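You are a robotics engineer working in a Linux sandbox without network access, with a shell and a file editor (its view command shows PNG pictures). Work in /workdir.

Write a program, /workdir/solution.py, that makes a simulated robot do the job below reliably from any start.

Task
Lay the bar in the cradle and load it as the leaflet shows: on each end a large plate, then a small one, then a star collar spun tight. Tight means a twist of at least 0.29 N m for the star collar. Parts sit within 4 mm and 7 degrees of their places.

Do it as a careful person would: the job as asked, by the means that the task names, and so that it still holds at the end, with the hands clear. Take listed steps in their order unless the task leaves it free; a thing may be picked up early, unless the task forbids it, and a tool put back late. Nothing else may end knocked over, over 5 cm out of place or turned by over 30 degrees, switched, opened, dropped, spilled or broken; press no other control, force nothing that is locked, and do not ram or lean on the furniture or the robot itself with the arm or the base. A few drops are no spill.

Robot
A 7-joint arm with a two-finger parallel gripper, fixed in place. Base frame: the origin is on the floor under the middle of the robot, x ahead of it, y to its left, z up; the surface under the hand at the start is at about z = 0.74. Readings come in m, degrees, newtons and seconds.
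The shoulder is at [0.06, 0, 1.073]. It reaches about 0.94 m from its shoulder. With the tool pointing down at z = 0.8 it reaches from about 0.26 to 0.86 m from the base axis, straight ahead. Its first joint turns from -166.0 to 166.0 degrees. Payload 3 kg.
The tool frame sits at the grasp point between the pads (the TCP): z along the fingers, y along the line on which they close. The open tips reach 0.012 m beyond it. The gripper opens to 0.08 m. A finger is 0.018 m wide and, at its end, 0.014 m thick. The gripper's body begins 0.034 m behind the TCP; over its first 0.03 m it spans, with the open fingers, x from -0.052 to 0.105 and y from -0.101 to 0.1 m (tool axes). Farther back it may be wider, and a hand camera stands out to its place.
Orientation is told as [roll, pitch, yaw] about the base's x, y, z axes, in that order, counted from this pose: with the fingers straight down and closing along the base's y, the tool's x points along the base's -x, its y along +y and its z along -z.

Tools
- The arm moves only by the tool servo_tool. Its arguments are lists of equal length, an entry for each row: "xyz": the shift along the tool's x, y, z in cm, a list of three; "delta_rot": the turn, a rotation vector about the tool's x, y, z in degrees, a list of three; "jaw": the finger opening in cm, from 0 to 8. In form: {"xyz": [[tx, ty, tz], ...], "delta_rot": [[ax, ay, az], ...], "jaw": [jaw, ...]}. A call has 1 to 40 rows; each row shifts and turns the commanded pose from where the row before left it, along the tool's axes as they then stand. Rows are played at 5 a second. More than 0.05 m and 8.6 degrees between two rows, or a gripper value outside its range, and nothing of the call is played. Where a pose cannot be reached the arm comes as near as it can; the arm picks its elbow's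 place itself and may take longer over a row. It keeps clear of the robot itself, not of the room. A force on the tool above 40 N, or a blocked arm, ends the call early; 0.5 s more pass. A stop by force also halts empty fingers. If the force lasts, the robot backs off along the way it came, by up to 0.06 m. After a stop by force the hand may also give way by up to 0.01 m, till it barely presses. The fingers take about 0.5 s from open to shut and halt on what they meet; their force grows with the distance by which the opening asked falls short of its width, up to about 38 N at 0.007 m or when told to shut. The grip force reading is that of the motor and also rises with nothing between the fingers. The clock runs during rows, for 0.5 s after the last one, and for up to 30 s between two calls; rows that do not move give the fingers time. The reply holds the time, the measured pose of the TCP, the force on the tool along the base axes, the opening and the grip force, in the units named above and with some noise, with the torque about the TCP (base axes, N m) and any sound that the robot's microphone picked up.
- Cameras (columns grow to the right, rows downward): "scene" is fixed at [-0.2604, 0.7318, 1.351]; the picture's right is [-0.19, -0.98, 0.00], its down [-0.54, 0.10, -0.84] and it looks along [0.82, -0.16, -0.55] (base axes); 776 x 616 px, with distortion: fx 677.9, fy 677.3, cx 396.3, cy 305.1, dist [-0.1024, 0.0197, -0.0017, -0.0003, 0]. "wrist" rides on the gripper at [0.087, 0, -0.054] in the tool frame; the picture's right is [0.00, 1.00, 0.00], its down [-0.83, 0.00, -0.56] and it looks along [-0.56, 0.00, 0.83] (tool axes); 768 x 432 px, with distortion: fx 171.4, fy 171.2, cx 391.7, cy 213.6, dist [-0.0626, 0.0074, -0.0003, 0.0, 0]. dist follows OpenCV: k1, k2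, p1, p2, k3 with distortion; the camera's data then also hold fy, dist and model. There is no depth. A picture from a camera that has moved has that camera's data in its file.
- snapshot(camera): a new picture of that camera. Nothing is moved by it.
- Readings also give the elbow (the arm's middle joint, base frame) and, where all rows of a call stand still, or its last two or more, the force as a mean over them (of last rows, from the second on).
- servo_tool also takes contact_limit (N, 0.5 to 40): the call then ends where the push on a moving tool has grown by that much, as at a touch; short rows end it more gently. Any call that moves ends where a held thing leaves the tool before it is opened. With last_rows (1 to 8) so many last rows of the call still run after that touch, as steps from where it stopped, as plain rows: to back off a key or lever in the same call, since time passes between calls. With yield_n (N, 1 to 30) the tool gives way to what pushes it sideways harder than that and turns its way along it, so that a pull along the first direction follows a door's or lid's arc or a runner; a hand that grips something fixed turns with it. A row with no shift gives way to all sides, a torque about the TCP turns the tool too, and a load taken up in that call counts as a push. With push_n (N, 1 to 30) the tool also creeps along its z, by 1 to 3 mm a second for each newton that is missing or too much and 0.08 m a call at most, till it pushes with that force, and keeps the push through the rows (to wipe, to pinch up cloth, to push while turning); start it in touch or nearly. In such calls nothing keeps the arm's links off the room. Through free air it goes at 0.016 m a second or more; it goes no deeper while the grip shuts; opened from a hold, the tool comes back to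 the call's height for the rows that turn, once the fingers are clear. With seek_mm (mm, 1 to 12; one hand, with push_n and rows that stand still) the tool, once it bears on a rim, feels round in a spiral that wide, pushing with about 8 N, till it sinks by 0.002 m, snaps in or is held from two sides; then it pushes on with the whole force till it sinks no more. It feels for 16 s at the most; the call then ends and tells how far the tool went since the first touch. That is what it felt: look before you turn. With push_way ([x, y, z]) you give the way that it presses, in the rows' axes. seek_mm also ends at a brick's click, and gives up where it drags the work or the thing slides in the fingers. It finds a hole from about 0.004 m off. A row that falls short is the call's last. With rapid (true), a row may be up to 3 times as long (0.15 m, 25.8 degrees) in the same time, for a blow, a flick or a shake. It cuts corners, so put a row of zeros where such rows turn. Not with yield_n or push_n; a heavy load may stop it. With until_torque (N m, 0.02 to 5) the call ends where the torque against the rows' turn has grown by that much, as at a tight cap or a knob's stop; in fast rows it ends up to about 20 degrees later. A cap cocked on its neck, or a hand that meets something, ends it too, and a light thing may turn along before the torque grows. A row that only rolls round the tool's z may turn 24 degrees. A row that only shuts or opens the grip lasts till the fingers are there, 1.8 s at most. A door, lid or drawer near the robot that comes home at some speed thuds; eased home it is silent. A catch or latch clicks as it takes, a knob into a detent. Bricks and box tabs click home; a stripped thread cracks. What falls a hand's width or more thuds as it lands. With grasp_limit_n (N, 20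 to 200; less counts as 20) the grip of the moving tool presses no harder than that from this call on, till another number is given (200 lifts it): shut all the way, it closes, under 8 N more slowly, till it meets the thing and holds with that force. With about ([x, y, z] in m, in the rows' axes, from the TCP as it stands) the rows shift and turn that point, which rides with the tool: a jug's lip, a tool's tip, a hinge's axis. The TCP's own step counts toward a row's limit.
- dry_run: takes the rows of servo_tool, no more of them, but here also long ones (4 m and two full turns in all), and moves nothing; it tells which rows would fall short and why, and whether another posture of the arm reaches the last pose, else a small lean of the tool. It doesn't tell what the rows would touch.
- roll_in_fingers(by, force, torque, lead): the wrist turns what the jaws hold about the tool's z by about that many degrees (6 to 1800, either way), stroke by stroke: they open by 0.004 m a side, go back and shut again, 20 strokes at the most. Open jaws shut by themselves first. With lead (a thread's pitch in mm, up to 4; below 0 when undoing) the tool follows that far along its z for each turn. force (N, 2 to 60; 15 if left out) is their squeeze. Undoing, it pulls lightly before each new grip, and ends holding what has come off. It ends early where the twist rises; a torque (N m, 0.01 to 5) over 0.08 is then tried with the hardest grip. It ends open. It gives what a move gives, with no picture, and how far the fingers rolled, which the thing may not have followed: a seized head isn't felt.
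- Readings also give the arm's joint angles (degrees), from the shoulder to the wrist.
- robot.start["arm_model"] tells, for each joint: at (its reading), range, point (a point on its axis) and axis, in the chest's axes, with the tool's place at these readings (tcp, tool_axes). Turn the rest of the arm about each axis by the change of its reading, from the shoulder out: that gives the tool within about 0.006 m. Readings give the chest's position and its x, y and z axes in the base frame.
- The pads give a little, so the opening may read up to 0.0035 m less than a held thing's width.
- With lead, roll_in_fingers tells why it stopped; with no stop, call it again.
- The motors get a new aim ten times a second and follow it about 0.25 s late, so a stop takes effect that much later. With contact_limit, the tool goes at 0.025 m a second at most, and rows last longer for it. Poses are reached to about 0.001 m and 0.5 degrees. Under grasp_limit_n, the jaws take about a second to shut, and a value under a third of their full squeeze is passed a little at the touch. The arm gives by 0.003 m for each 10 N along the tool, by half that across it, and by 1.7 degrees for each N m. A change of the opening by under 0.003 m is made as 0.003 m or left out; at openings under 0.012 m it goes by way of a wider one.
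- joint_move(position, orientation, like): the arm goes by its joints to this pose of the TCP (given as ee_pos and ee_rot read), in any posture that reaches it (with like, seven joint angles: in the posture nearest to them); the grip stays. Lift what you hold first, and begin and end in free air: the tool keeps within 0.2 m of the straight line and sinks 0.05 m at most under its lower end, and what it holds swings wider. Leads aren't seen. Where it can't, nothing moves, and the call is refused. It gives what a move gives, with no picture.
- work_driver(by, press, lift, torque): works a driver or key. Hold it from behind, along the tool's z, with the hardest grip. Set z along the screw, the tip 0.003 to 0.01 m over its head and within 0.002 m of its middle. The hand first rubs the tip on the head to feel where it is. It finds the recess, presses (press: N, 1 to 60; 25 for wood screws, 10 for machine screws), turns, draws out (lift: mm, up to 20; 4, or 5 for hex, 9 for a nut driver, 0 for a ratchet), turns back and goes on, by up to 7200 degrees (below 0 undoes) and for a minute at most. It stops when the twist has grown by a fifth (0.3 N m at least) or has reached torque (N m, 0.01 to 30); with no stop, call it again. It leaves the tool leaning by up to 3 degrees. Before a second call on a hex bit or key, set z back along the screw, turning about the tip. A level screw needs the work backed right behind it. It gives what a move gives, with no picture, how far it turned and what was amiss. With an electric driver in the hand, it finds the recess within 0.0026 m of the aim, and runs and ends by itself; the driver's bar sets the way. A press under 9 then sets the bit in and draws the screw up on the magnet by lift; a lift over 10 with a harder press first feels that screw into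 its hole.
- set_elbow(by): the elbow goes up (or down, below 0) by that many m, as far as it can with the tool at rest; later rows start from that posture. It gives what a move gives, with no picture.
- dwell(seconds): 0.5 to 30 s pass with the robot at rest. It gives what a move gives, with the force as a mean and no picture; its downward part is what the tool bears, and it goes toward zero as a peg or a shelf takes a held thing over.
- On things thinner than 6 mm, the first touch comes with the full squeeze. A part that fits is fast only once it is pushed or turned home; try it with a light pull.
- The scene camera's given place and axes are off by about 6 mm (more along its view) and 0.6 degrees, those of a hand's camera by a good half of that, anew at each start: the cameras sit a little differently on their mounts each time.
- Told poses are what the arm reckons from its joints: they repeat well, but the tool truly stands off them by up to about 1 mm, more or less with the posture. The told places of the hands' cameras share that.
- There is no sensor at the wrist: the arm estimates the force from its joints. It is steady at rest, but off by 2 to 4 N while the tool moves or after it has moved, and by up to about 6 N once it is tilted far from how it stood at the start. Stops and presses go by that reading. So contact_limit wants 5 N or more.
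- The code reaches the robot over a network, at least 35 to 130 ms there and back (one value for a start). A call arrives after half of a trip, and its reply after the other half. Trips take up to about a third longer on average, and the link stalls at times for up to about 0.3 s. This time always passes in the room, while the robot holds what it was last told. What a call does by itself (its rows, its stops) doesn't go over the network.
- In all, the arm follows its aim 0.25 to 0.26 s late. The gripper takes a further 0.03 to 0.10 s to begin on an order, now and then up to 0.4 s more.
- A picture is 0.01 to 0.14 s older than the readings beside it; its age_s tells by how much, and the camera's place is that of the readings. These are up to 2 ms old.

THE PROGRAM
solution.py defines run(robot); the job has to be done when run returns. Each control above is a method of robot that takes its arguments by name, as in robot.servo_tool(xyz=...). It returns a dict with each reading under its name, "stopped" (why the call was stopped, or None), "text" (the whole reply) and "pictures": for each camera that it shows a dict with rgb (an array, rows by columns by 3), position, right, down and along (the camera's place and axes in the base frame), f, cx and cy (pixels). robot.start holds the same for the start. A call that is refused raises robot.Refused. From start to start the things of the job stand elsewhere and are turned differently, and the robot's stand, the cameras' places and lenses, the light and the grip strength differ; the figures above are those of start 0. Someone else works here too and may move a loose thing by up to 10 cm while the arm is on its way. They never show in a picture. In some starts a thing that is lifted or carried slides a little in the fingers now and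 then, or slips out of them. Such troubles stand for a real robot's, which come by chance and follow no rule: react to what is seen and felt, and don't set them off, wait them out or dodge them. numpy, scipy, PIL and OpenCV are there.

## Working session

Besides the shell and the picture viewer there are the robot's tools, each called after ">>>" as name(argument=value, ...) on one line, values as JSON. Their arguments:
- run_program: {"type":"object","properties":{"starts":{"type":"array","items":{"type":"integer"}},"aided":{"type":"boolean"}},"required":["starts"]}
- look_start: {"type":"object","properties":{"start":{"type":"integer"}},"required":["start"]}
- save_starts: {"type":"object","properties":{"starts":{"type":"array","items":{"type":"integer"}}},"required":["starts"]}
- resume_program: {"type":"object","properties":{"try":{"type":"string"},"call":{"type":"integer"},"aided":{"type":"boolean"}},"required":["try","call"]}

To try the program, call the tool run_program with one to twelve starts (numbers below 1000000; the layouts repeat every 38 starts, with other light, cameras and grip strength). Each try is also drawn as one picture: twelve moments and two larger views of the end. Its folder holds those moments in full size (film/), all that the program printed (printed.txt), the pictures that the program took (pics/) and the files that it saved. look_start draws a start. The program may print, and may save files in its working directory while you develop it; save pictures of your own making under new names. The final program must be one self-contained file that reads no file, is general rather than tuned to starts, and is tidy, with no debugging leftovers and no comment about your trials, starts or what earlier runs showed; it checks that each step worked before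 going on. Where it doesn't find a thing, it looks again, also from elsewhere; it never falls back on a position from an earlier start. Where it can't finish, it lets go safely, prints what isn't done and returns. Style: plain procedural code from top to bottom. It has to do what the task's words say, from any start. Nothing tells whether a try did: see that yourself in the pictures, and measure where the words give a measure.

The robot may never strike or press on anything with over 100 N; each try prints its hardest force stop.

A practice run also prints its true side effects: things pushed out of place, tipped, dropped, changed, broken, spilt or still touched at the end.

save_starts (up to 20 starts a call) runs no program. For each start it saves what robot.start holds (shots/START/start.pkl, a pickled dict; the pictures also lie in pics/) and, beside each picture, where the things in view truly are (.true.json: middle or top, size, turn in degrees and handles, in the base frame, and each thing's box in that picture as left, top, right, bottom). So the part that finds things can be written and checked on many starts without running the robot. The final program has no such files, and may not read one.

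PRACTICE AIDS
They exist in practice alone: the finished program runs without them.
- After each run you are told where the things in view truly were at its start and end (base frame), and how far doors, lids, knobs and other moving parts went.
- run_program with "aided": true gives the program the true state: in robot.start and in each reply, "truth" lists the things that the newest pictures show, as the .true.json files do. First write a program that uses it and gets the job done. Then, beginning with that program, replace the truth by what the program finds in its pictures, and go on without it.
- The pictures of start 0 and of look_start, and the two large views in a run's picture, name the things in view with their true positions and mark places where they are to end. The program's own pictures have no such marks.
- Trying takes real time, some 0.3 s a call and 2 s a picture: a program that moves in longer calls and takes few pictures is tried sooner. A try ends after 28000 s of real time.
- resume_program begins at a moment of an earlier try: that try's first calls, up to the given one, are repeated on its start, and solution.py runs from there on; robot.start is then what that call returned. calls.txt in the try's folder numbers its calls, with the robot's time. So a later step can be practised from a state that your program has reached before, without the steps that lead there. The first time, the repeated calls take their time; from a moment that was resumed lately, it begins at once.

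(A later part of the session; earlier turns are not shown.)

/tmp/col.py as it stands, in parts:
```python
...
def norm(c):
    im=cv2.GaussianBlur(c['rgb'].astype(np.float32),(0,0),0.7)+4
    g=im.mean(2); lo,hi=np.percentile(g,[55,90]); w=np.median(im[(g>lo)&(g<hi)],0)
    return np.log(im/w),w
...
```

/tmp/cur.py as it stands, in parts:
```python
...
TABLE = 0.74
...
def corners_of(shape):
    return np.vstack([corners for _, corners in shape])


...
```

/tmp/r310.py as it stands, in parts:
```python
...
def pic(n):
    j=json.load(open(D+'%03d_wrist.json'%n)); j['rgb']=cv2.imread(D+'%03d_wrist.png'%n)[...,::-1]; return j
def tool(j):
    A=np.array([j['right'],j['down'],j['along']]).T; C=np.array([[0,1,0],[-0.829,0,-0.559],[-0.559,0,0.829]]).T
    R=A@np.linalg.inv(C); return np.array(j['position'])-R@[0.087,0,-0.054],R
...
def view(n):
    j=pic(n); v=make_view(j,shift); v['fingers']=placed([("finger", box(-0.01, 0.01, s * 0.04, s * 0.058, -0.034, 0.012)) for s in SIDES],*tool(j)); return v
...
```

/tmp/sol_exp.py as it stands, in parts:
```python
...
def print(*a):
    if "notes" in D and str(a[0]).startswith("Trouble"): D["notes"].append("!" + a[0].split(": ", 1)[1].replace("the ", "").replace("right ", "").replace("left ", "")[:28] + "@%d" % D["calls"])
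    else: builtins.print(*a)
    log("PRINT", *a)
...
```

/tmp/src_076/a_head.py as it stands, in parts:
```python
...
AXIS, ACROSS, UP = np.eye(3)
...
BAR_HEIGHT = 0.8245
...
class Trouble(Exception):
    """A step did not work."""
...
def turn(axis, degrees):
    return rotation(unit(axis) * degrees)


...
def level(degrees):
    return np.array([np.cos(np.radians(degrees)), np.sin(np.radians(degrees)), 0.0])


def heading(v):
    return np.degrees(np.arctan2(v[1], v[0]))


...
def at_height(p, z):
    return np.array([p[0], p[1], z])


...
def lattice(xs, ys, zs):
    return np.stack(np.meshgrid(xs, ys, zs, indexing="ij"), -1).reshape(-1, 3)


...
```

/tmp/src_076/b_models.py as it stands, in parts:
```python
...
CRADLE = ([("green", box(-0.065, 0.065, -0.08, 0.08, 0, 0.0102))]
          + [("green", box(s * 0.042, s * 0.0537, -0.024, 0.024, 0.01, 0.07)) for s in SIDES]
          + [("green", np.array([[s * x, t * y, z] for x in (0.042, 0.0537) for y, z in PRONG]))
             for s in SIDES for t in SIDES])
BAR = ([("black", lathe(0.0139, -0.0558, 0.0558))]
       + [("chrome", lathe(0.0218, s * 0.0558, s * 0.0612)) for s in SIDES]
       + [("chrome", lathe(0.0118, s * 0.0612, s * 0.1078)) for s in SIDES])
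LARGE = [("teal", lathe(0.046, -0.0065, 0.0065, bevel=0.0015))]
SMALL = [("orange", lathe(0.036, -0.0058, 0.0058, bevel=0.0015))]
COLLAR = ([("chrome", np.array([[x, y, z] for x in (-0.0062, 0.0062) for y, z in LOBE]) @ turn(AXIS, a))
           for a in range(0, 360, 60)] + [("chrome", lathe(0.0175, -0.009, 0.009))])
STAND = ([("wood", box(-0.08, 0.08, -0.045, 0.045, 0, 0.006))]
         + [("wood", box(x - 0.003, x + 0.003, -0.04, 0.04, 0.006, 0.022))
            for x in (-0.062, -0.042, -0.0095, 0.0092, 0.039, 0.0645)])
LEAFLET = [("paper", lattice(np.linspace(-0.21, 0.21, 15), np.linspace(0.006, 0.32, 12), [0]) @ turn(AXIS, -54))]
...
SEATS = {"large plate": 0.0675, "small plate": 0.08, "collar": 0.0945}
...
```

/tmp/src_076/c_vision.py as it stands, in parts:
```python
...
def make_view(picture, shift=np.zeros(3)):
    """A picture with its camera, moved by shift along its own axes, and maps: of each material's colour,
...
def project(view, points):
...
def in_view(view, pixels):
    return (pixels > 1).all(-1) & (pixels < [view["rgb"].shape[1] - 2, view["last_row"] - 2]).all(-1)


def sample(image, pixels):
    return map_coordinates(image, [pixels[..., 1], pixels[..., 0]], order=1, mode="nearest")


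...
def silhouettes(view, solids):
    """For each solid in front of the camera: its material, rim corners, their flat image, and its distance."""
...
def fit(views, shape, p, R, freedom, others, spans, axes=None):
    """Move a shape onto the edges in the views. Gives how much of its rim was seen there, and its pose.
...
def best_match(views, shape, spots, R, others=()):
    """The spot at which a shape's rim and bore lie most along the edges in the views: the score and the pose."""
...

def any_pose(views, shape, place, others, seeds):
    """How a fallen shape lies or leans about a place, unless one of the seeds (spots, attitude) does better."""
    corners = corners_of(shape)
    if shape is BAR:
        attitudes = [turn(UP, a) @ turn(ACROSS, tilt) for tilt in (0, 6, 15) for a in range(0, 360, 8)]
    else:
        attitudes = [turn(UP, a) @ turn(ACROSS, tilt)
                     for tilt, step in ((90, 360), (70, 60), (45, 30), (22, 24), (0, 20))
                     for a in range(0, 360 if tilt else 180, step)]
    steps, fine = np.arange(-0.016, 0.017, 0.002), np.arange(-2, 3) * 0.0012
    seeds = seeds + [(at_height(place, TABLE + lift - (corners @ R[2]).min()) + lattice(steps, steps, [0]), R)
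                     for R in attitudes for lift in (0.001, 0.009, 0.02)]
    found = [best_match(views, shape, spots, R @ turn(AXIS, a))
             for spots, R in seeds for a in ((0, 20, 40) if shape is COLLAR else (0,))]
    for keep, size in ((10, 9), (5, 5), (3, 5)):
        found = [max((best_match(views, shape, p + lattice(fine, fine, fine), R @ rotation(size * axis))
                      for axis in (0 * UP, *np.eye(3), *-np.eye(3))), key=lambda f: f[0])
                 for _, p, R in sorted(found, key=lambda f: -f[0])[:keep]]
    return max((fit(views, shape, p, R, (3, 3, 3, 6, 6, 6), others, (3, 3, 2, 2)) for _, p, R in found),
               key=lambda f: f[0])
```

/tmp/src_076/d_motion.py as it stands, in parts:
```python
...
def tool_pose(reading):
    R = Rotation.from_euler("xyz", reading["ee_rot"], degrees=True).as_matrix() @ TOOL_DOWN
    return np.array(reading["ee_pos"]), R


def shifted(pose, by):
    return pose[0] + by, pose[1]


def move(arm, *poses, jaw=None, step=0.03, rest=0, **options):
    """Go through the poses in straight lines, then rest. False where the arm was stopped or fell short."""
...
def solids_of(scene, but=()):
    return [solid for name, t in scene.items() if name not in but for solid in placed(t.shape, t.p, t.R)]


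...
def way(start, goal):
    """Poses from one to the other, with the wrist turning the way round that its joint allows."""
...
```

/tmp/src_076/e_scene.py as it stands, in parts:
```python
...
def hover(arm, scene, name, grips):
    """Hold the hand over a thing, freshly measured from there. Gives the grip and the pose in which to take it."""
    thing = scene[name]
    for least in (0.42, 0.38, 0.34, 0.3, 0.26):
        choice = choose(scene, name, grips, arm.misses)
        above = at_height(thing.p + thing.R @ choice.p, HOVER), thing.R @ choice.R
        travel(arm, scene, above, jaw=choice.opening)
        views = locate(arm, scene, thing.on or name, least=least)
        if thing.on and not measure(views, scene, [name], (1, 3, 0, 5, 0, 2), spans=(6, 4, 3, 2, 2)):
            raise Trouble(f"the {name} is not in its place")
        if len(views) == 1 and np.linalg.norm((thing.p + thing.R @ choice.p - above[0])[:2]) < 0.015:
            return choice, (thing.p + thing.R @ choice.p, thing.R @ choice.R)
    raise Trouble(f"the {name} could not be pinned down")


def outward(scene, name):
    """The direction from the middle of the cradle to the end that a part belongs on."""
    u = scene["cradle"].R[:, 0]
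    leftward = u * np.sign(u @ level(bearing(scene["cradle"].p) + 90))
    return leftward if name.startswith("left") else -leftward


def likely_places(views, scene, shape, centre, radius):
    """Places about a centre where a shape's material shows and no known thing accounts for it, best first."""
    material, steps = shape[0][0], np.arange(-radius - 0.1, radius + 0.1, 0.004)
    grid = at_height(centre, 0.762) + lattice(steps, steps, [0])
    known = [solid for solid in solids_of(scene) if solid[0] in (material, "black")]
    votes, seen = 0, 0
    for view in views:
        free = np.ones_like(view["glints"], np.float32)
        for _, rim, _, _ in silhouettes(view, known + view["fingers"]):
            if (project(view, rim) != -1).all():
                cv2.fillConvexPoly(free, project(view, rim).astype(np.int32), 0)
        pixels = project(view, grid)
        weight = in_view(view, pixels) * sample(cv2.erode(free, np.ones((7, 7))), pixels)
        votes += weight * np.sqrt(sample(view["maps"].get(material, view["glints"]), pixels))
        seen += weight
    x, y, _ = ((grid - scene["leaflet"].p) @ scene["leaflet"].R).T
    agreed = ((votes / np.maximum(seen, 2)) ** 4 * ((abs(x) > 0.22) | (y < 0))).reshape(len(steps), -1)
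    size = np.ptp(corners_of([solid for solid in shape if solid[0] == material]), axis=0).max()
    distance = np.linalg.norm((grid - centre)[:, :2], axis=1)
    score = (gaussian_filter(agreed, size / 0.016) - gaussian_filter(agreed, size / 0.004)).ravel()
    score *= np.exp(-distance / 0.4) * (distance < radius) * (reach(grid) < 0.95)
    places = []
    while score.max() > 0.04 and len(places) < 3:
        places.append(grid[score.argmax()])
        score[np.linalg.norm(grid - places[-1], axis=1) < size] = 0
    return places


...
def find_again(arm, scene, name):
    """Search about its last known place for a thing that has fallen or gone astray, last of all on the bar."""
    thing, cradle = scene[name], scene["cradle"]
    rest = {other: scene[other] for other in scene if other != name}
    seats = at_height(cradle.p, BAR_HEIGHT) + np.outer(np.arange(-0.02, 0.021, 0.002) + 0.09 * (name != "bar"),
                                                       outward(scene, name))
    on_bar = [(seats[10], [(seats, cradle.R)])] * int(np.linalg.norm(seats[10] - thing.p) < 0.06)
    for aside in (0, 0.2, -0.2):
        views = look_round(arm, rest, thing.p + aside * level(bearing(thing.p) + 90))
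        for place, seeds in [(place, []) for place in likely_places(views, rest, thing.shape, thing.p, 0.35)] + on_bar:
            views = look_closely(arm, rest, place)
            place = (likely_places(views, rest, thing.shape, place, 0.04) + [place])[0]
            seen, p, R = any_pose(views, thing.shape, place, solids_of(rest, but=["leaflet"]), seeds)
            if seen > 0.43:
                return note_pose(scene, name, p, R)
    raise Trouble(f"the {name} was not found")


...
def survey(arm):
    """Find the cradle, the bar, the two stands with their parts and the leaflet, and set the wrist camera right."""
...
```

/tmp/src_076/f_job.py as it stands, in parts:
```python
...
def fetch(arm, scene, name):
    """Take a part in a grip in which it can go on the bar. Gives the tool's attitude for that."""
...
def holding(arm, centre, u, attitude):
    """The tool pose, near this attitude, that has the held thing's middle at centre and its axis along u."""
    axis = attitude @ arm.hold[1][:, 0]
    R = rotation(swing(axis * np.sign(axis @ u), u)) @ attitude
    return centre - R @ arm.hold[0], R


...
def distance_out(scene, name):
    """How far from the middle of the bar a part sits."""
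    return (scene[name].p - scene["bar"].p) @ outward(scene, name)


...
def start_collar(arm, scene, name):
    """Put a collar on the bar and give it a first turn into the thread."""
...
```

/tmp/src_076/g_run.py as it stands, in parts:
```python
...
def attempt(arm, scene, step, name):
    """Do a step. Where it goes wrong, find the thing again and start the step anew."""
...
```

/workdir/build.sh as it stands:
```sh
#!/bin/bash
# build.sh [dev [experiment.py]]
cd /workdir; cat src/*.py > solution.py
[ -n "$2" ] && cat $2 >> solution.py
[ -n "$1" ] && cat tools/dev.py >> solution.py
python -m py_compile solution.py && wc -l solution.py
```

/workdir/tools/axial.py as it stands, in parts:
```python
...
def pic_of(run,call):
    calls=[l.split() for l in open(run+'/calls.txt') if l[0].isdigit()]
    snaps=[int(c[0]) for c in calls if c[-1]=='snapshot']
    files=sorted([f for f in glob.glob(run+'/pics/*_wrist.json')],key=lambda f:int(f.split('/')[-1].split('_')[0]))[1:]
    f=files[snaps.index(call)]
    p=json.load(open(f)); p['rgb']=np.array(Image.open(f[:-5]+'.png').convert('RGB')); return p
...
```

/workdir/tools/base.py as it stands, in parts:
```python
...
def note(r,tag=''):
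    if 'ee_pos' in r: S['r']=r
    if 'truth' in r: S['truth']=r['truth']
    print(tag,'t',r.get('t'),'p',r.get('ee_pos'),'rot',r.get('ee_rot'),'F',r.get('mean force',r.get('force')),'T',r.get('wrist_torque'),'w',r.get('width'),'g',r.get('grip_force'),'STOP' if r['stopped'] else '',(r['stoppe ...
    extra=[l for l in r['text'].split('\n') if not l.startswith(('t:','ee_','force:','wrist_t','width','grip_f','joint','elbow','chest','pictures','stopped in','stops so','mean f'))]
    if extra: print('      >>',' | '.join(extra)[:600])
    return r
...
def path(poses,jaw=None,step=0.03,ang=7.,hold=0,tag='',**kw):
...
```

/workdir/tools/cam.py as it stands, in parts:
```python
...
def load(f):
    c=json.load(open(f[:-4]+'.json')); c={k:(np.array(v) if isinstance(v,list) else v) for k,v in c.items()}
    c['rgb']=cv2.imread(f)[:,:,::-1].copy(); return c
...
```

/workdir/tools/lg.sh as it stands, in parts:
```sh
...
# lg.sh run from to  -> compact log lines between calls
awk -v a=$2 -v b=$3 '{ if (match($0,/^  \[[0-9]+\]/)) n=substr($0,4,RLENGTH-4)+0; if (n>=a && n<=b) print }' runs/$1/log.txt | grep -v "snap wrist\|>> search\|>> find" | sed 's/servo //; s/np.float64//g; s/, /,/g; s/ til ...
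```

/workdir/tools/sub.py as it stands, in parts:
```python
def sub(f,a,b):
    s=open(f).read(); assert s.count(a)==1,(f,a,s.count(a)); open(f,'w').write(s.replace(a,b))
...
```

View /workdir/out/c310.png

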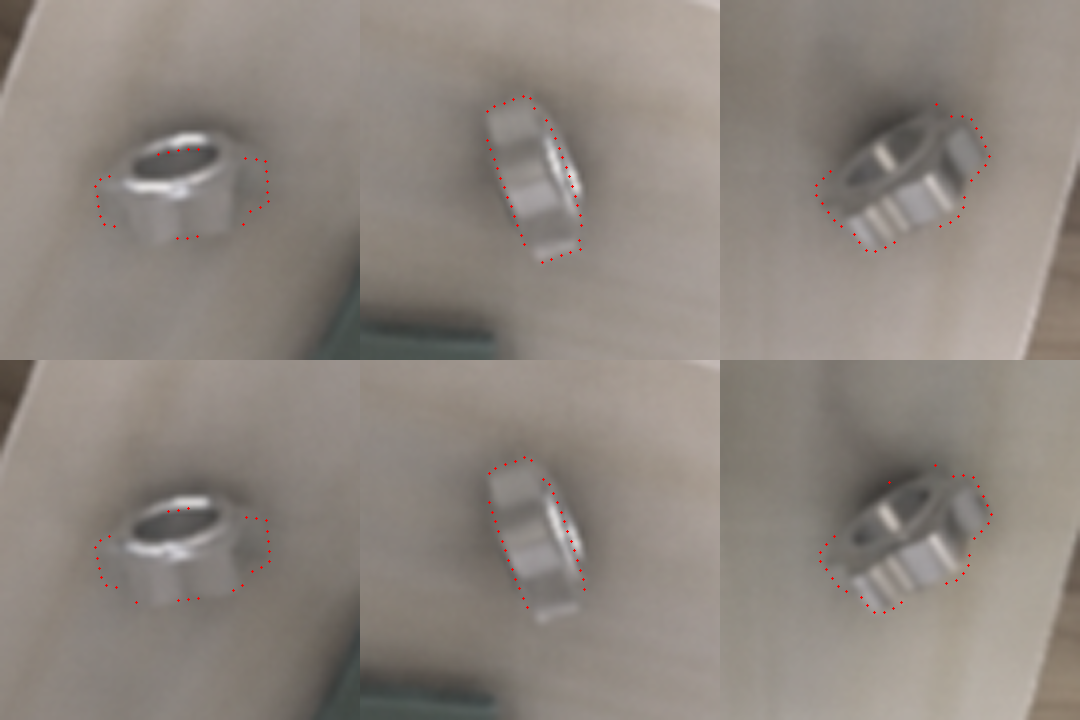

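```bash
cd /workdir && cat > /tmp/stats.py <<'E'
import sys,glob,pickle; sys.path.insert(0,'/tmp'); from cur import *
rows={}
for f in sorted(glob.glob('/workdir/runs/*/poses.pkl')):
    try: P=pickle.load(open(f,'rb'))
    except Exception as e: continue
    for d in P:
        kind=d['shape'][0][0]; t=d['true']; s,p,R=d['found']
        e=np.linalg.norm(p-t['centre'])*1e3 if t else -1
        rows.setdefault(kind,[]).append((f.split('/')[3],round(s,2),round(e),round(np.degrees(np.arccos(abs(R[2,0])))),t and t['tilt']))
for k,v in rows.items():
    print(k,len(v)); print(' true ',sorted(x[1] for x in v if 0<=x[2]<8)); print(' false',sorted((x[1],x[2],x[0][:3]) for x in v if not 0<=x[2]<8))
print([x for x in rows['chrome'] if x[2]<8])
E
python /tmp/stats.py | sed 's/np.float64//g'
cat > /tmp/r310b.py <<'E'
from r310 import *
from multiprocessing import Pool
def one(tri):
    views=[view(n) for n in tri]; place=at_height(tool(views[0]['picture'])[0],0.762)
    s,p,R=any_pose(views,COLLAR,place,[],[]); return tri[0],round(s,2),p.round(3).tolist()
close=[n for n in ns if n>440 and abs(pic(n)['position'][2]-0.954)<0.004]
tris=[close[i:i+3] for i in range(0,54,3)]
if __name__=='__main__':
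    for r in Pool(4).map(one,tris): print(r)
E
cd /tmp && time python r310b.py | sed 's/np.float64//g'; nproc
```

```text
black 153
 true  [(0.51), (0.53), (0.54), (0.54), (0.54), (0.55), (0.55), (0.56), (0.57), (0.57), (0.57), (0.58), (0.58), (0.59), (0.59), (0.59), (0.59), (0.6), (0.6), (0.61), (0.63), (0.63), (0.63), (0.64), (0.65), (0.66), (0.66)]
 false [((0.08), 894, '055'), ((0.09), 882, '055'), ((0.09), 893, '055'), ((0.09), 899, '055'), ((0.09), 899, '055'), ((0.1), 862, '055'), ((0.1), 862, '055'), ((0.1), 865, '055'), ((0.1), 867, '055'), ((0.1), 868, '055'), ((0.1), 869, '055'), ((0.1), 881, '055'), ((0.1), 885, '055'), ((0.1), 887, '055'), ((0.1), 890, '055'), ((0.1), 890, '055'), ((0.1), 891, '055'), ((0.1), 898, '055'), ((0.1), 898, '055'), ((0.11), 868, '055'), ((0.11), 889, '055'), ((0.11), 898, '055'), ((0.11), 900, '055'), ((0.12), 791, '055'), ((0.12), 897, '055'), ((0.13), 794, '055'), ((0.13), 799, '055'), ((0.14), 760, '055'), ((0.14), 763, '055'), ((0.14), 767, '055'), ((0.14), 768, '055'), ((0.14), 770, '055'), ((0.14), 771, '055'), ((0.14), 775, '055'), ((0.14), 789, '055'), ((0.14), 790, '055'), ((0.14), 826, '055'), ((0.14), 878, '055'), ((0.15), 763, '055'), ((0.15), 764, '055'), ((0.15), 767, '055'), ((0.15), 767, '055'), ((0.15), 767, '055'), ((0.15), 768, '055'), ((0.15), 776, '055'), ((0.15), 787, '055'), ((0.15), 792, '055'), ((0.15), 814, '055'), ((0.16), 759, '055'), ((0.16), 762, '055'), ((0.16), 769, '055'), ((0.16), 782, '055'), ((0.16), 790, '055'), ((0.16), 793, '055'), ((0.16), 799, '055'), ((0.16), 801, '055'), ((0.16), 801, '055'), ((0.16), 808, '055'), ((0.16), 878, '055'), ((0.16), 890, '055'), ((0.17), 781, '055'), ((0.17), 783, '055'), ((0.17), 783, '055'), ((0.17), 789, '055'), ((0.17), 790, '055'), ((0.17), 790, '055'),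 ((0.17), 792, '055'), ((0.17), 795, '055'), ((0.17), 797, '055'), ((0.17), 808, '055'), ((0.17), 812, '055'), ((0.17), 819, '055'), ((0.17), 877, '055'), ((0.17), 890, '055'), ((0.17), 894, '055'), ((0.18), 746, '055'), ((0.18), 760, '055'), ((0.18), 765, '055'), ((0.18), 767, '055'), ((0.18), 779, '055'), ((0.18), 791, '055'), ((0.18), 793, '055'), ((0.18), 793, '055'), ((0.18), 796, '055'), ((0.18), 805, '055'), ((0.18), 886, '055'), ((0.18), 946, '055'), ((0.19), 752, '055'), ((0.19), 763, '055'), ((0.19), 764, '055'), ((0.19), 779, '055'), ((0.19), 779, '055'), ((0.19), 791, '055'), ((0.19), 793, '055'), ((0.19), 793, '055'), ((0.19), 797, '055'), ((0.19), 799, '055'), ((0.19), 808, '055'), ((0.19), 819, '055'), ((0.19), 826, '055'), ((0.19), 830, '055'), ((0.19), 833, '055'), ((0.19), 837, '055'), ((0.19), 900, '055'), ((0.2), 752, '055'), ((0.2), 755, '055'), ((0.2), 769, '055'), ((0.2), 778, '055'), ((0.2), 788, '055'), ((0.2), 789, '055'), ((0.2), 789, '055'), ((0.2), 795, '055'), ((0.2), 799, '055'), ((0.2), 818, '055'), ((0.2), 877, '055'), ((0.21), 752, '055'), ((0.21), 755, '055'), ((0.21), 756, '055'), ((0.21), 762, '055'), ((0.21), 785, '055'), ((0.21), 789, '055'), ((0.21), 789, '055'), ((0.21), 822, '055'), ((0.22), 752, '055'), ((0.22), 771, '055'), ((0.23), 29, '037')]
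teal 135
 true  [(0.62), (0.64), (0.64), (0.64), (0.65), (0.65), (0.65), (0.66), (0.66), (0.67), (0.68), (0.68), (0.69), (0.69), (0.7), (0.7), (0.7), (0.7), (0.71), (0.71), (0.71), (0.72), (0.72), (0.72), (0.73), (0.73), (0.73), (0.73), (0.73), (0.73), (0.74), (0.74), (0.74), (0.74), (0.75), (0.75), (0.75), (0.75), (0.75), (0.76), (0.76), (0.77), (0.77), (0.77), (0.77), (0.77), (0.77), (0.77), (0.77), (0.77), (0.78), (0.78), (0.78), (0.78), (0.78), (0.78), (0.78), (0.79), (0.79), (0.8), (0.81), (0.81), (0.81), (0.82), (0.82), (0.82), (0.82), (0.82), (0.82), (0.82), (0.83), (0.83), (0.83), (0.83), (0.83), (0.83), (0.83), (0.83), (0.83), (0.84), (0.84), (0.84), (0.84), (0.84), (0.84), (0.85), (0.85), (0.85), (0.86)]
 false [((0.1), 96, '055'), ((0.1), 105, '055'), ((0.1), 114, '055'), ((0.11), 80, '055'), ((0.12), 141, '055'), ((0.12), 141, '055'), ((0.13), 59, '055'), ((0.13), 141, '055'), ((0.13), 143, '055'), ((0.14), 116, '055'), ((0.14), 117, '055'), ((0.14), 119, '055'), ((0.14), 150, '055'), ((0.15), 48, '055'), ((0.15), 48, '055'), ((0.15), 114, '055'), ((0.15), 122, '055'), ((0.15), 129, '055'), ((0.16), 47, '055'), ((0.16), 133, '055'), ((0.16), 136, '055'), ((0.17), 37, '055'), ((0.17), 131, '055'), ((0.17), 137, '055'), ((0.17), 139, '055'), ((0.17), 145, '055'), ((0.18), 34, '055'), ((0.18), 35, '055'), ((0.25), 26, '055'), ((0.25), 31, '055'), ((0.25), 143, '037'), ((0.26), 28, '055'), ((0.26), 29, '037'), ((0.26), 31, '055'), ((0.26), 32, '037'), ((0.26), 107, '037'), ((0.27), 20, '055'), ((0.27), 28, '055'), ((0.27), 33, '055'), ((0.28), 26, '055'), ((0.3), 30, '055'), ((0.32), 39, '055'), ((0.33), 32, '055'), ((0.33), 40, '055'), ((0.39), 18, '055'), ((0.45), 12, '055')]
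orange 51
 true  [(0.55), (0.61), (0.62), (0.63), (0.65), (0.67), (0.72), (0.73), (0.73), (0.74), (0.74), (0.74), (0.74), (0.75), (0.75), (0.75), (0.75), (0.76), (0.76), (0.76), (0.76), (0.76), (0.76), (0.76), (0.76), (0.76), (0.76), (0.77), (0.77), (0.77), (0.78), (0.78), (0.8), (0.8), (0.8), (0.81), (0.81), (0.82), (0.82), (0.84), (0.84), (0.84), (0.84), (0.85), (0.85), (0.85), (0.85), (0.85), (0.85), (0.88)]
 false [((0.31), 75, '037')]
chrome 51
 true  [(0.32), (0.34), (0.37), (0.38), (0.38), (0.4), (0.41), (0.42), (0.42), (0.43), (0.44), (0.45), (0.46), (0.47), (0.48), (0.51), (0.57), (0.58), (0.58), (0.59), (0.59), (0.59), (0.6), (0.63), (0.67), (0.67), (0.67), (0.69), (0.7), (0.71), (0.74), (0.74), (0.74), (0.75), (0.77), (0.77), (0.79), (0.79), (0.79)]
 false [((0.28), 126, '037'), ((0.3), 68, '037'), ((0.31), 79, '037'), ((0.32), 75, '037'), ((0.33), 257, '037'), ((0.35), 256, '037'), ((0.36), 81, '037'), ((0.36), 258, '037'), ((0.4), 73, '037'), ((0.4), 258, '037'), ((0.52), 78, '037'), ((0.61), 77, '037')]
[('037_start12', (0.59), 4, 1, 180), ('037_start12', (0.58), 4, 1, 180), ('037_start12', (0.58), 4, 5, 180), ('037_start12', (0.59), 4, 5, 180), ('037_start12', (0.6), 4, 5, 180), ('037_start22', (0.74), 2, 7, 173), ('037_start22', (0.57), 1, 55, 52), ('037_start28', (0.48), 3, 4, 180), ('037_start28', (0.45), 2, 26, 15), ('037_start28', (0.4), 3, 15, 15), ('037_start28', (0.42), 2, 24, 15), ('037_start28', (0.44), 1, 27, 15), ('037_start28', (0.38), 1, 20, 15), ('037_start28', (0.43), 1, 20, 15), ('037_start28', (0.37), 1, 20, 15), ('037_start28', (0.41), 1, 20, 15), ('037_start28', (0.34), 7, 39, 15), ('037_start28', (0.38), 3, 15, 15), ('037_start28', (0.32), 2, 27, 15), ('037_start28', (0.42), 1, 21, 15), ('038_start2', (0.46), 1, 56, 123), ('038_start2',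 (0.47), 1, 54, 124), ('039_start65', (0.79), 1, 9, 6), ('039_start65', (0.67), 2, 88, 90), ('050_start60', (0.67), 2, 89, 90), ('055_start12', (0.69), 1, 11, 5), ('055_start12', (0.74), 2, 4, 0), ('055_start12', (0.7), 2, 1, 0), ('055_start15', (0.79), 1, 7, 172), ('055_start2', (0.77), 1, 6, 174), ('055_start2', (0.79), 1, 5, 174), ('055_start2', (0.74), 1, 53, 52), ('055_start21', (0.71), 2, 1, 0), ('055_start21', (0.75), 2, 4, 180), ('055_start33', (0.77), 3, 4, 180), ('055_start7', (0.51), 2, 82, 90), ('055_start7', (0.67), 1, 43, 41), ('058_start119', (0.63), 2, 90, 90), ('058_start119', (0.59), 2, 88, 90)]
(444, (0.38), [0.306, 0.444, 0.765])
(451, (0.25), [0.378, 0.737, 0.778])
(457, (0.3), [0.519, 0.6, 0.766])
(470, (0.3), [0.308, 0.443, 0.771])
(476, (0.35), [0.58, 0.573, 0.774])
(483, (0.23), [0.358, 0.749, 0.784])
(496, (0.39), [0.307, 0.443, 0.763])
(502, (0.29), [0.425, 0.617, 0.764])
(509, (0.23), [0.363, 0.741, 0.789])
(523, (0.4), [0.308, 0.443, 0.764])
(529, (0.23), [0.381, 0.737, 0.785])
(536, (0.39), [0.367, 0.28, 0.768])
(548, (0.31), [0.309, 0.438, 0.767])
(555, (0.22), [0.358, 0.747, 0.786])
(561, (0.33), [0.578, 0.574, 0.777])
(574, (0.4), [0.307, 0.444, 0.764])
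(580, (0.31), [0.425, 0.617, 0.764])
(586, (0.24), [0.364, 0.746, 0.781])
2
real	3m19.113s
user	6m25.482s
sys	0m0.751s
```

```bash
cd /tmp && cat > /tmp/r310c.py <<'E'
from r310 import *
import time
S=lambda shape,p,R,on=None: SimpleNamespace(shape=shape,p=np.array(p,float),R=R,on=on)
Rc=turn(UP,-35)
scene={'cradle':S(CRADLE,[0.452,0.531,0.74],Rc),'bar':S(BAR,[0.453,0.53,0.8245],Rc),'right collar':S(COLLAR,[0.53,0.476,0.8245],Rc)}
scene['leaflet']=S(LEAFLET,np.array([0.579,0.72,0.74])-0.095*level(45),turn(UP,-45)); scene['leaflet'].room=0.25
def glint(views,centre,radius):
    steps=np.arange(-radius - 0.1, radius + 0.1, 0.004); grid = at_height(centre, 0.762) + lattice(steps, steps, [0])
    known = [solid for solid in solids_of(scene) if solid[0] in ('chrome', "black")]; votes, seen = 0, 0
    for view in views:
        free = np.ones_like(view["glints"], np.float32)
        for _, rim, _, _ in silhouettes(view, known + view["fingers"]):
            if (project(view, rim) != -1).all(): cv2.fillConvexPoly(free, project(view, rim).astype(np.int32), 0)
        pixels = project(view, grid); weight = in_view(view, pixels) * sample(cv2.erode(free, np.ones((7, 7))), pixels)
        votes += weight * np.sqrt(sample(view["glints"], pixels)); seen += weight
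    agreed = ((votes / np.maximum(seen, 2)) ** 4).reshape(len(steps), -1); size=0.052
    distance = np.linalg.norm((grid - centre)[:, :2], axis=1)
    score = (gaussian_filter(agreed, size / 0.016) - gaussian_filter(agreed, size / 0.004)).ravel()*(distance<radius)
    return score.max(),grid[score.argmax()]
close=[n for n in ns if n>440 and abs(pic(n)['position'][2]-0.954)<0.004]
if __name__=='__main__':
  for i in range(0,54,3):
    tri=close[i:i+3]; views=[view(n) for n in tri]; place=at_height(tool(views[0]['picture'])[0],0.762)
    g,p=glint(views,place,0.04); out=''
    if abs(place[0]-0.305)<0.01:
        st=np.arange(-0.008,0.0081,0.001)
        s,q,R=max((best_match(views,COLLAR,at_height(place,0.763)+lattice(st,st,[-0.001,0,0.001,0.002]),turn(UP,a)@turn(AXIS,r)) for a in range(162,184,3) for r in (0,)),key=lambda f:f[0])
        f=fit(views,COLLAR,q,R,(3,3,1,2,0,6),[],(3,3,2,2)); out='upright %.2f %s %.0f fit %.2f %s %.0f'%(s,q,heading(R[:,0]),f[0],f[1],heading(f[2][:,0]))
    print(tri[0],'%.2f'%g,p.round(3),out)
E
time python r310c.py
```

```text
444 0.51 [0.305 0.445 0.762] upright 0.34 [0.3055 0.4447 0.765 ] 174 fit 0.38 [0.3054 0.4446 0.765 ] 174
451 -0.00 [0.219 0.58  0.762] 
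457 0.06 [0.512 0.652 0.762] 
470 0.51 [0.305 0.444 0.762] upright 0.31 [0.3057 0.445  0.765 ] 171 fit 0.35 [0.3053 0.4446 0.7649] 173
476 0.22 [0.58  0.6   0.762] 
483 -0.00 [0.198 0.59  0.762] 
496 0.52 [0.305 0.445 0.762] upright 0.32 [0.3056 0.4445 0.764 ] 174 fit 0.41 [0.3055 0.4444 0.764 ] 174
502 -0.00 [0.305 0.5   0.762] 
509 0.00 [0.203 0.586 0.762] 
523 0.55 [0.305 0.445 0.762] upright 0.32 [0.3058 0.4438 0.765 ] 174 fit 0.39 [0.3055 0.4445 0.7649] 174
529 -0.00 [0.219 0.58  0.762] 
536 0.02 [0.39  0.261 0.762] 
548 0.50 [0.305 0.445 0.762] upright 0.33 [0.3059 0.4444 0.765 ] 171 fit 0.36 [0.3054 0.4447 0.765 ] 173
555 -0.00 [0.194 0.589 0.762] 
561 0.20 [0.58  0.6   0.762] 
574 0.53 [0.305 0.445 0.762] upright 0.33 [0.3055 0.4431 0.765 ] 174 fit 0.40 [0.3054 0.444  0.7649] 174
580 -0.00 [0.305 0.5   0.762] 
586 0.00 [0.203 0.587 0.762] 
real	0m9.735s
user	0m11.467s
sys	0m0.188s
```

```bash
cd /workdir && python - <<'E'
exec(open('tools/sub.py').read())
sub('src/c_vision.py','''    return max((fit(views, shape, p, R, (3, 3, 3, 6, 6, 6), others, (3, 3, 2, 2)) for _, p, R in found),
               key=lambda f: f[0])
''','''    free = max((fit(views, shape, p, R, (3, 3, 3, 6, 6, 6), others, (3, 3, 2, 2)) for _, p, R in found),
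               key=lambda f: f[0])
    upright = standing(views, shape, *free[1:], others) if shape is COLLAR and abs(free[2][2, 0]) < 0.5 else free
    return upright if upright[0] > free[0] - 0.07 else free
''')
sub('src/c_vision.py','''def any_pose(''','''def standing(views, shape, p, R, others):
    """The best fit near a pose for a part that stands on the table on its rim."""
    steps = np.arange(-6, 7) * 0.001
    spots = at_height(p, TABLE - corners_of(shape)[:, 2].min()) + lattice(steps, steps, [0])
    _, p, R = max((best_match(views, shape, spots, turn(UP, heading(R[:, 0]) + a)) for a in range(-15, 16, 3)),
                  key=lambda f: f[0])
    return fit(views, shape, p, R, (3, 3, 0.5, 1, 0, 4), others, (3, 3, 2, 2))


def any_pose(''')
sub('src/e_scene.py','def likely_places(views, scene, shape, centre, radius):','def likely_places(views, scene, shape, centre, radius, least=0.04):')
sub('src/e_scene.py','while score.max() > 0.04 and','while score.max() > least and')
sub('src/e_scene.py','''            if seen > 0.43:
''','''            glitters = thing.shape is COLLAR and likely_places(views, rest, COLLAR, p, 0.012, least=0.32)
            if seen > (0.26 if glitters else 0.43):
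''')
sub('src/e_scene.py','''    thing = scene[name]
    for least in (0.42, 0.38, 0.34, 0.3, 0.26):
        choice''','''    thing = scene[name]
    faint = thing.shape is COLLAR and not thing.on
    for least in (0.15,) * 5 if faint else (0.42, 0.38, 0.34, 0.3, 0.26):
        choice''')
E
cat src/*.py > /tmp/cur.py
cat > /tmp/r310d.py <<'E'
from r310c import *
import cur,pickle
from multiprocessing import Pool
_st=cur.standing; note=[]
def st(*a):
    r=_st(*a); note.append('stood %.2f'%r[0]); return r
cur.standing=st
def one(job):
    note.clear()
    if job[0]=='310':
        views=[view(n) for n in job[1]]; place=at_height(tool(views[0]['picture'])[0],0.762)
        place=(likely_places(views,scene,COLLAR,place,0.04)+[place])[0]
        s,p,R=any_pose(views,COLLAR,place,[],[]); g=len(likely_places(views,scene,COLLAR,p,0.012,least=0.32))
        return job[1][0],'%.2f'%s,p.round(4).tolist(),'head %.0f tilt %.0f'%(heading(R[:,0]),np.degrees(np.arccos(abs(R[2,0])))),g,list(note)
jobs=[('310',close[i:i+3]) for i in (0,9,12,18,27,33,36,45)]
if __name__=='__main__':
    for r in Pool(2).map(one,jobs): print(r)
E
cd /tmp && time python r310d.py; cd /workdir; ls runs/058_start119/pics | head -12 | tr '\n' ' '; python - <<'E'
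import sys,pickle; sys.path.insert(0,'/tmp'); from cur import *
for r in ('058_start119','055_start7','050_start60','039_start65'):
    for d in pickle.load(open(f'/workdir/runs/{r}/poses.pkl','rb')):
        if d['shape'][0][0]=='chrome': print(r,d['calls'],round(d['found'][0],2),d['found'][1].round(3),d['true']['centre'],d['true']['tilt'])
E
```

```text
(444, '0.40', [0.3056, 0.4447, 0.7633], 'head 174 tilt 90', 1, ['stood 0.40'])
(470, '0.36', [0.3056, 0.4447, 0.7633], 'head 174 tilt 90', 1, ['stood 0.36'])
(476, '0.35', [0.58, 0.573, 0.7742], 'head -136 tilt 74', 0, ['stood 0.21'])
(496, '0.40', [0.3056, 0.4444, 0.7633], 'head -6 tilt 90', 1, ['stood 0.40'])
(523, '0.38', [0.3056, 0.4445, 0.7633], 'head 173 tilt 90', 1, ['stood 0.38'])
(536, '0.39', [0.367, 0.2804, 0.7678], 'head -137 tilt 74', 0, ['stood 0.24'])
(548, '0.38', [0.3056, 0.4447, 0.7633], 'head 173 tilt 90', 1, ['stood 0.38'])
(574, '0.42', [0.3055, 0.4446, 0.7633], 'head 172 tilt 90', 1, ['stood 0.42'])
000_scene.json 000_scene.png 000_wrist.json 000_wrist.png 002_wrist.json 002_wrist.png 005_wrist.json 005_wrist.png 007_wrist.json 007_wrist.png 010_wrist.json 010_wrist.png 058_start119 [190, 192, 194] 0.63 [0.658 0.246 0.772] [0.658, 0.248, 0.772] 90
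058_start119 [420, 422, 424] 0.59 [0.298 0.817 0.773] [0.297, 0.818, 0.772] 90
055_start7 [194, 196, 198] 0.51 [0.448 0.668 0.764] [0.447, 0.667, 0.764] 90
055_start7 [251, 253, 255] 0.67 [0.019 0.827 0.76 ] [0.019, 0.826, 0.76] 41
050_start60 [158, 160, 162] 0.67 [0.714 0.236 0.773] [0.713, 0.237, 0.772] 90
039_start65 [165, 167, 169] 0.79 [0.668 0.291 0.77 ] [0.668, 0.291, 0.771] 6
039_start65 [486, 488, 490] 0.67 [0.124 0.749 0.771] [0.123, 0.749, 0.772] 90
real	1m31.662s
user	2m57.855s
sys	0m0.299s
```

```bash
cd /workdir && cat > /tmp/reg.py <<'E'
import sys,pickle,glob,json,re; sys.path.insert(0,'/tmp'); from cur import *
for r in ('058_start119','055_start7','050_start60','039_start65'):
    D=f'/workdir/runs/{r}/'
    snaps=[int(m) for m in re.findall(r'\[(\d+)\] snap wrist',open(D+'log.txt').read())]
    files=sorted(glob.glob(D+'pics/*_wrist.json'),key=lambda f:int(f.split('/')[-1].split('_')[0]))[-len(snaps):]
    for d in pickle.load(open(D+'poses.pkl','rb')):
        if d['shape'][0][0]=='chrome' and abs(d['found'][2][2,0])<0.5:
            views=[]
            for c,f in zip(d['calls'],d['fingers']):
                fn=files[snaps.index(c)]; j=json.load(open(fn)); j['rgb']=cv2.imread(fn.replace('.json','.png'))[...,::-1]; v=make_view(j,d['shift']); v['fingers']=f; views.append(v)
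            free=fit(views,COLLAR,*d['found'][1:],(3,3,3,6,6,6),d['others'],(3,3,2,2)); up=standing(views,COLLAR,*free[1:],d['others'])
            print(r,'%.2f %.2f stood %.2f'%(d['found'][0],free[0],up[0]),up[1].round(3),d['true']['centre'],flush=True)
E
(python /tmp/reg.py > /tmp/reg.txt 2>&1 &)
cat > tools/exp_310.py <<'E'

def experiment(robot):
    arm = SimpleNamespace(robot=robot, reading=robot.start, aim=tool_pose(robot.start), jaw=robot.start["width"],
                          shift=np.array([-0.0041, -0.0004, -0.0013]), hold=None, taken=None, misses=[])
    D["arm"] = arm
    S = lambda shape, p, R, on=None: SimpleNamespace(shape=shape, p=np.array(p, float), R=R, on=on)
    Rc = turn(UP, -35); c = np.array([0.452, 0.531, 0.74])
    scene = {"cradle": S(CRADLE, c, Rc), "bar": S(BAR, at_height(c, BAR_HEIGHT), Rc, "cradle")}
    scene["cradle"].home = c
    scene["right stand"] = S(STAND, [0.561, 0.319, 0.74], turn(UP, -65)); scene["left stand"] = S(STAND, [0.192, 0.69, 0.74], turn(UP, 122))
    for side in ("right", "left"):
        for kind, shape in (("large plate", LARGE), ("small plate", SMALL), ("collar", COLLAR)):
            scene[f"{side} {kind}"] = S(shape, scene["bar"].p + SEATS[kind] * outward(scene, side), Rc, "cradle")
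    scene["leaflet"] = S(LEAFLET, np.array([0.579, 0.72, 0.74]) - 0.095 * level(45), turn(UP, -45)); scene["leaflet"].room = 0.31
    t = scene["left collar"]; t.p, t.on = arm.aim[0], None
    find_again(arm, scene, "left collar")
    attempt(arm, scene, load_collar, "left collar")
    builtins.print("left collar at", distance_out(scene, "left collar"))
E
./build.sh dev tools/exp_310.py
```

```text
1448 solution.py
```

>>> resume_program(try="076_start310", call=388, aided=true)

```text
start 310: the program ran to its end; ended at 1137 s after 224 calls; force stops 0; side effects: none; picture: runs/077_start310/film.png
truly, at the start (base frame, m): dumbbell cradle middle [0.463, 0.545, 0.788], turned -113.0 degrees; dumbbell bar middle [0.351, 0.419, 0.762], turned -136.0 degrees; large weight plate middle [0.219, 0.645, 0.794], turned 33.0 degrees; small weight plate middle [0.193, 0.691, 0.784], turned -148.0 degrees; large weight plate middle [0.541, 0.366, 0.794], turned -155.0 degrees; small weight plate middle [0.561, 0.318, 0.784], turned 25.0 degrees; star collar middle [0.164, 0.734, 0.772], turned 116.0 degrees; star collar middle [0.584, 0.271, 0.772], turned -72.0 degrees; plate stand middle [0.561, 0.318, 0.751], turned -65.0 degrees; leaflet middle [0.579, 0.72, 0.873], turned -45.0 degrees
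truly, at the end (base frame, m): dumbbell cradle middle [0.452, 0.531, 0.788], turned -35.0 degrees; dumbbell bar middle [0.453, 0.531, 0.825], turned 55.0 degrees; large weight plate middle [0.397, 0.57, 0.824], turned 55.0 degrees; small weight plate middle [0.387, 0.576, 0.824], turned 55.0 degrees; large weight plate middle [0.509, 0.494, 0.824], turned 55.0 degrees; star collar middle [0.375, 0.585, 0.825], turned -125.0 degrees; plate stand middle [0.193, 0.689, 0.751], turned -58.0 degrees; leaflet middle [0.579, 0.72, 0.873], turned -45.0 degrees; plate stand middle [0.561, 0.319, 0.751], turned -65.0 degrees
left collar at 0.09287477593916083
calls 224 real 395
```

```bash
cat /tmp/reg.txt
```

```text
058_start119 0.63 0.62 stood 0.53 [0.66  0.242 0.763] [0.658, 0.248, 0.772]
058_start119 0.59 0.59 stood 0.32 [0.293 0.815 0.763] [0.297, 0.818, 0.772]
055_start7 0.51 0.52 stood 0.58 [0.447 0.669 0.763] [0.447, 0.667, 0.764]
050_start60 0.67 0.67 stood 0.36 [0.715 0.234 0.763] [0.713, 0.237, 0.772]
039_start65 0.67 0.67 stood 0.32 [0.123 0.751 0.763] [0.123, 0.749, 0.772]
```

```bash
cd /workdir && grep -v "^  \[" runs/077_start310/log.txt | cut -c1-220 | head -30; python - <<'E'
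exec(open('tools/sub.py').read())
sub('src/c_vision.py','''    upright = standing(views, shape, *free[1:], others) if shape is COLLAR and abs(free[2][2, 0]) < 0.5 else free
    return upright if upright[0] > free[0] - 0.07 else free
''','''    upright = standing(views, shape, *free[1:], others) if shape is COLLAR and abs(free[2][2, 0]) < 0.5 else free
    return max(free, upright, key=lambda f: f[0] + 0.07 * (f is upright and abs(f[1][2] - free[1][2]) < 0.005))
''')
E
sed -n '/^def hover/,/^def outward/p;/^def find_again/,/^def find_leaflet/p' src/e_scene.py
```

```text
>> find_again left collar call 0
>> look_round call 0
POSE 0.41 [0.3057 0.4446 0.7633] tilt 90 true (array([ 1., -0., -1.]), 90)
>> load_collar left collar call 12
>> take left collar 0.8245 call 12
CHOOSE left collar None cost 15 hand 30.1 fingers 11.8 stretch 0.291 roll -77 lean 15
MEASURE#0 True 0.33 moved 0.5 left collar err ax 0.3 lat -0.0 z -0.7 yaw -0.1 tilt 90
<< take True
>> start_on_bar left collar 0.128 0.11 0.05 call 19
MEASURE#1 True 0.72 moved 0.4 left collar err ax 1.7 lat -0.3 z 0.4 yaw 2.0 tilt 89
MEASURE#2 True 0.67 moved 1.9 cradle err ax 1.8 lat -0.6 z 0.0 yaw -0.1 tilt 0; bar err ax 0.4 lat -0.4 z -0.5 yaw -0.1 tilt 90
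>> view_collar left collar call 28
MEASURE#3 True 0.71 moved 0.4 cradle err ax 1.9 lat -0.2 z 0.0 yaw -0.1 tilt 0; bar err ax 1.1 lat -0.7 z -0.5 yaw -0.1 tilt 90
MEASURE#4 True 0.59 moved 2.2 left collar err ax -1.6 lat -0.0 z -0.9 yaw -0.1 tilt 90
>> stroke_collar left collar call 32
>> view_collar left collar call 92
MEASURE#5 True 0.74 moved 0.2 cradle err ax 1.9 lat -0.4 z 0.0 yaw 0.0 tilt 0; bar err ax 0.5 lat -0.1 z -0.5 yaw 0.0 tilt 90
MEASURE#6 True 0.65 moved 0.7 left collar err ax -2.9 lat -0.3 z -1.7 yaw 0.0 tilt 90
>> stroke_collar left collar call 96
>> view_collar left collar call 156
MEASURE#7 True 0.72 moved 0.2 cradle err ax 1.7 lat -0.5 z 0.0 yaw -0.1 tilt 0; bar err ax 0.9 lat -1.1 z -0.5 yaw -0.1 tilt 90
MEASURE#8 True 0.63 moved 0.8 left collar err ax -1.8 lat 0.3 z -0.3 yaw -0.1 tilt 90
>> stroke_collar left collar call 160
>> view_collar left collar call 220
MEASURE#9 True 0.70 moved 0.5 cradle err ax 1.4 lat -0.1 z 0.0 yaw 0.0 tilt 0; bar err ax 0.6 lat -0.7 z -0.5 yaw 0.0 tilt 90
MEASURE#10 True 0.66 moved 0.5 left collar err ax -2.6 lat 0.5 z -2.1 yaw 0.0 tilt 90
PRINT calls 224 real 395
def hover(arm, scene, name, grips):
    """Hold the hand over a thing, freshly measured from there. Gives the grip and the pose in which to take it."""
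    thing = scene[name]
    faint = thing.shape is COLLAR and not thing.on
    for least in (0.15,) * 5 if faint else (0.42, 0.38, 0.34, 0.3, 0.26):
        choice = choose(scene, name, grips, arm.misses)
        above = at_height(thing.p + thing.R @ choice.p, HOVER), thing.R @ choice.R
        travel(arm, scene, above, jaw=choice.opening)
        views = locate(arm, scene, thing.on or name, least=least)
        if thing.on and not measure(views, scene, [name], (1, 3, 0, 5, 0, 2), spans=(6, 4, 3, 2, 2)):
            raise Trouble(f"the {name} is not in its place")
        if len(views) == 1 and np.linalg.norm((thing.p + thing.R @ choice.p - above[0])[:2]) < 0.015:
            return choice, (thing.p + thing.R @ choice.p, thing.R @ choice.R)
    raise Trouble(f"the {name} could not be pinned down")


def outward(scene, name):
def find_again(arm, scene, name):
    """Search about its last known place for a thing that has fallen or gone astray, last of all on the bar."""
    thing, cradle = scene[name], scene["cradle"]
    rest = {other: scene[other] for other in scene if other != name}
    seats = at_height(cradle.p, BAR_HEIGHT) + np.outer(np.arange(-0.02, 0.021, 0.002) + 0.09 * (name != "bar"),
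                                                       outward(scene, name))
    on_bar = [(seats[10], [(seats, cradle.R)])] * int(np.linalg.norm(seats[10] - thing.p) < 0.06)
    for aside in (0, 0.2, -0.2):
        views = look_round(arm, rest, thing.p + aside * level(bearing(thing.p) + 90))
        for place, seeds in [(place, []) for place in likely_places(views, rest, thing.shape, thing.p, 0.35)] + on_bar:
            views = look_closely(arm, rest, place)
            place = (likely_places(views, rest, thing.shape, place, 0.04) + [place])[0]
            seen, p, R = any_pose(views, thing.shape, place, solids_of(rest, but=["leaflet"]), seeds)
            glitters = thing.shape is COLLAR and likely_places(views, rest, COLLAR, p, 0.012, least=0.32)
            if seen > (0.26 if glitters else 0.43):
                return note_pose(scene, name, p, R)
    raise Trouble(f"the {name} was not found")


def find_leaflet(views, scene):
```

```bash
cd /workdir && cat > tools/exp_dropc.py <<'E'

def experiment(robot):
    arm = SimpleNamespace(robot=robot, reading=robot.start, aim=tool_pose(robot.start), jaw=0.08,
                          shift=np.zeros(3), hold=None, taken=None, misses=[])
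    D["notes"] = []; dropped = {}; rng = np.random.default_rng(int(1e4 * abs(robot.start["ee_pos"][0])))
    def step(arm, scene, name):
        if name not in dropped:
            dropped[name] = 0; att = fetch(arm, scene, name); u = outward(scene, name)
            poses = way(shifted(arm.aim, 0.05 * UP), holding(arm, scene["bar"].p + 0.128 * u + 0.05 * UP, u, att))
            k = int(rng.uniform(0.35, 0.95) * len(poses)); move(arm, *poses[:k]); move(arm, *poses[k:k + 2], jaw=0.08)
            scene[name].p, scene[name].on = arm.aim[0], None
            raise Trouble("DROP")
        dropped[name] += 1
        if scene[name].on != "cradle": start_collar(arm, scene, name)
        D["notes"].append("ON@%d" % D["calls"])
    _fa = find_again
    def fa(*a):
        D["finds"] = D.get("finds", 0) + 1
        try: return _fa(*a)
        except Trouble: raise SystemError("lost")
    globals()["find_again"] = fa
    try:
        scene = survey(arm); attempt(arm, scene, lay_bar, "bar")
        for side in ("right", "left"):
            try: attempt(arm, scene, step, f"{side} collar")
            except (SystemError, Trouble) as e: D["notes"].append("FAILED %s" % e); break
    finally: builtins.print(" ".join(D["notes"]))
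E
./build.sh dev tools/exp_dropc.py
```

```text
1457 solution.py
```

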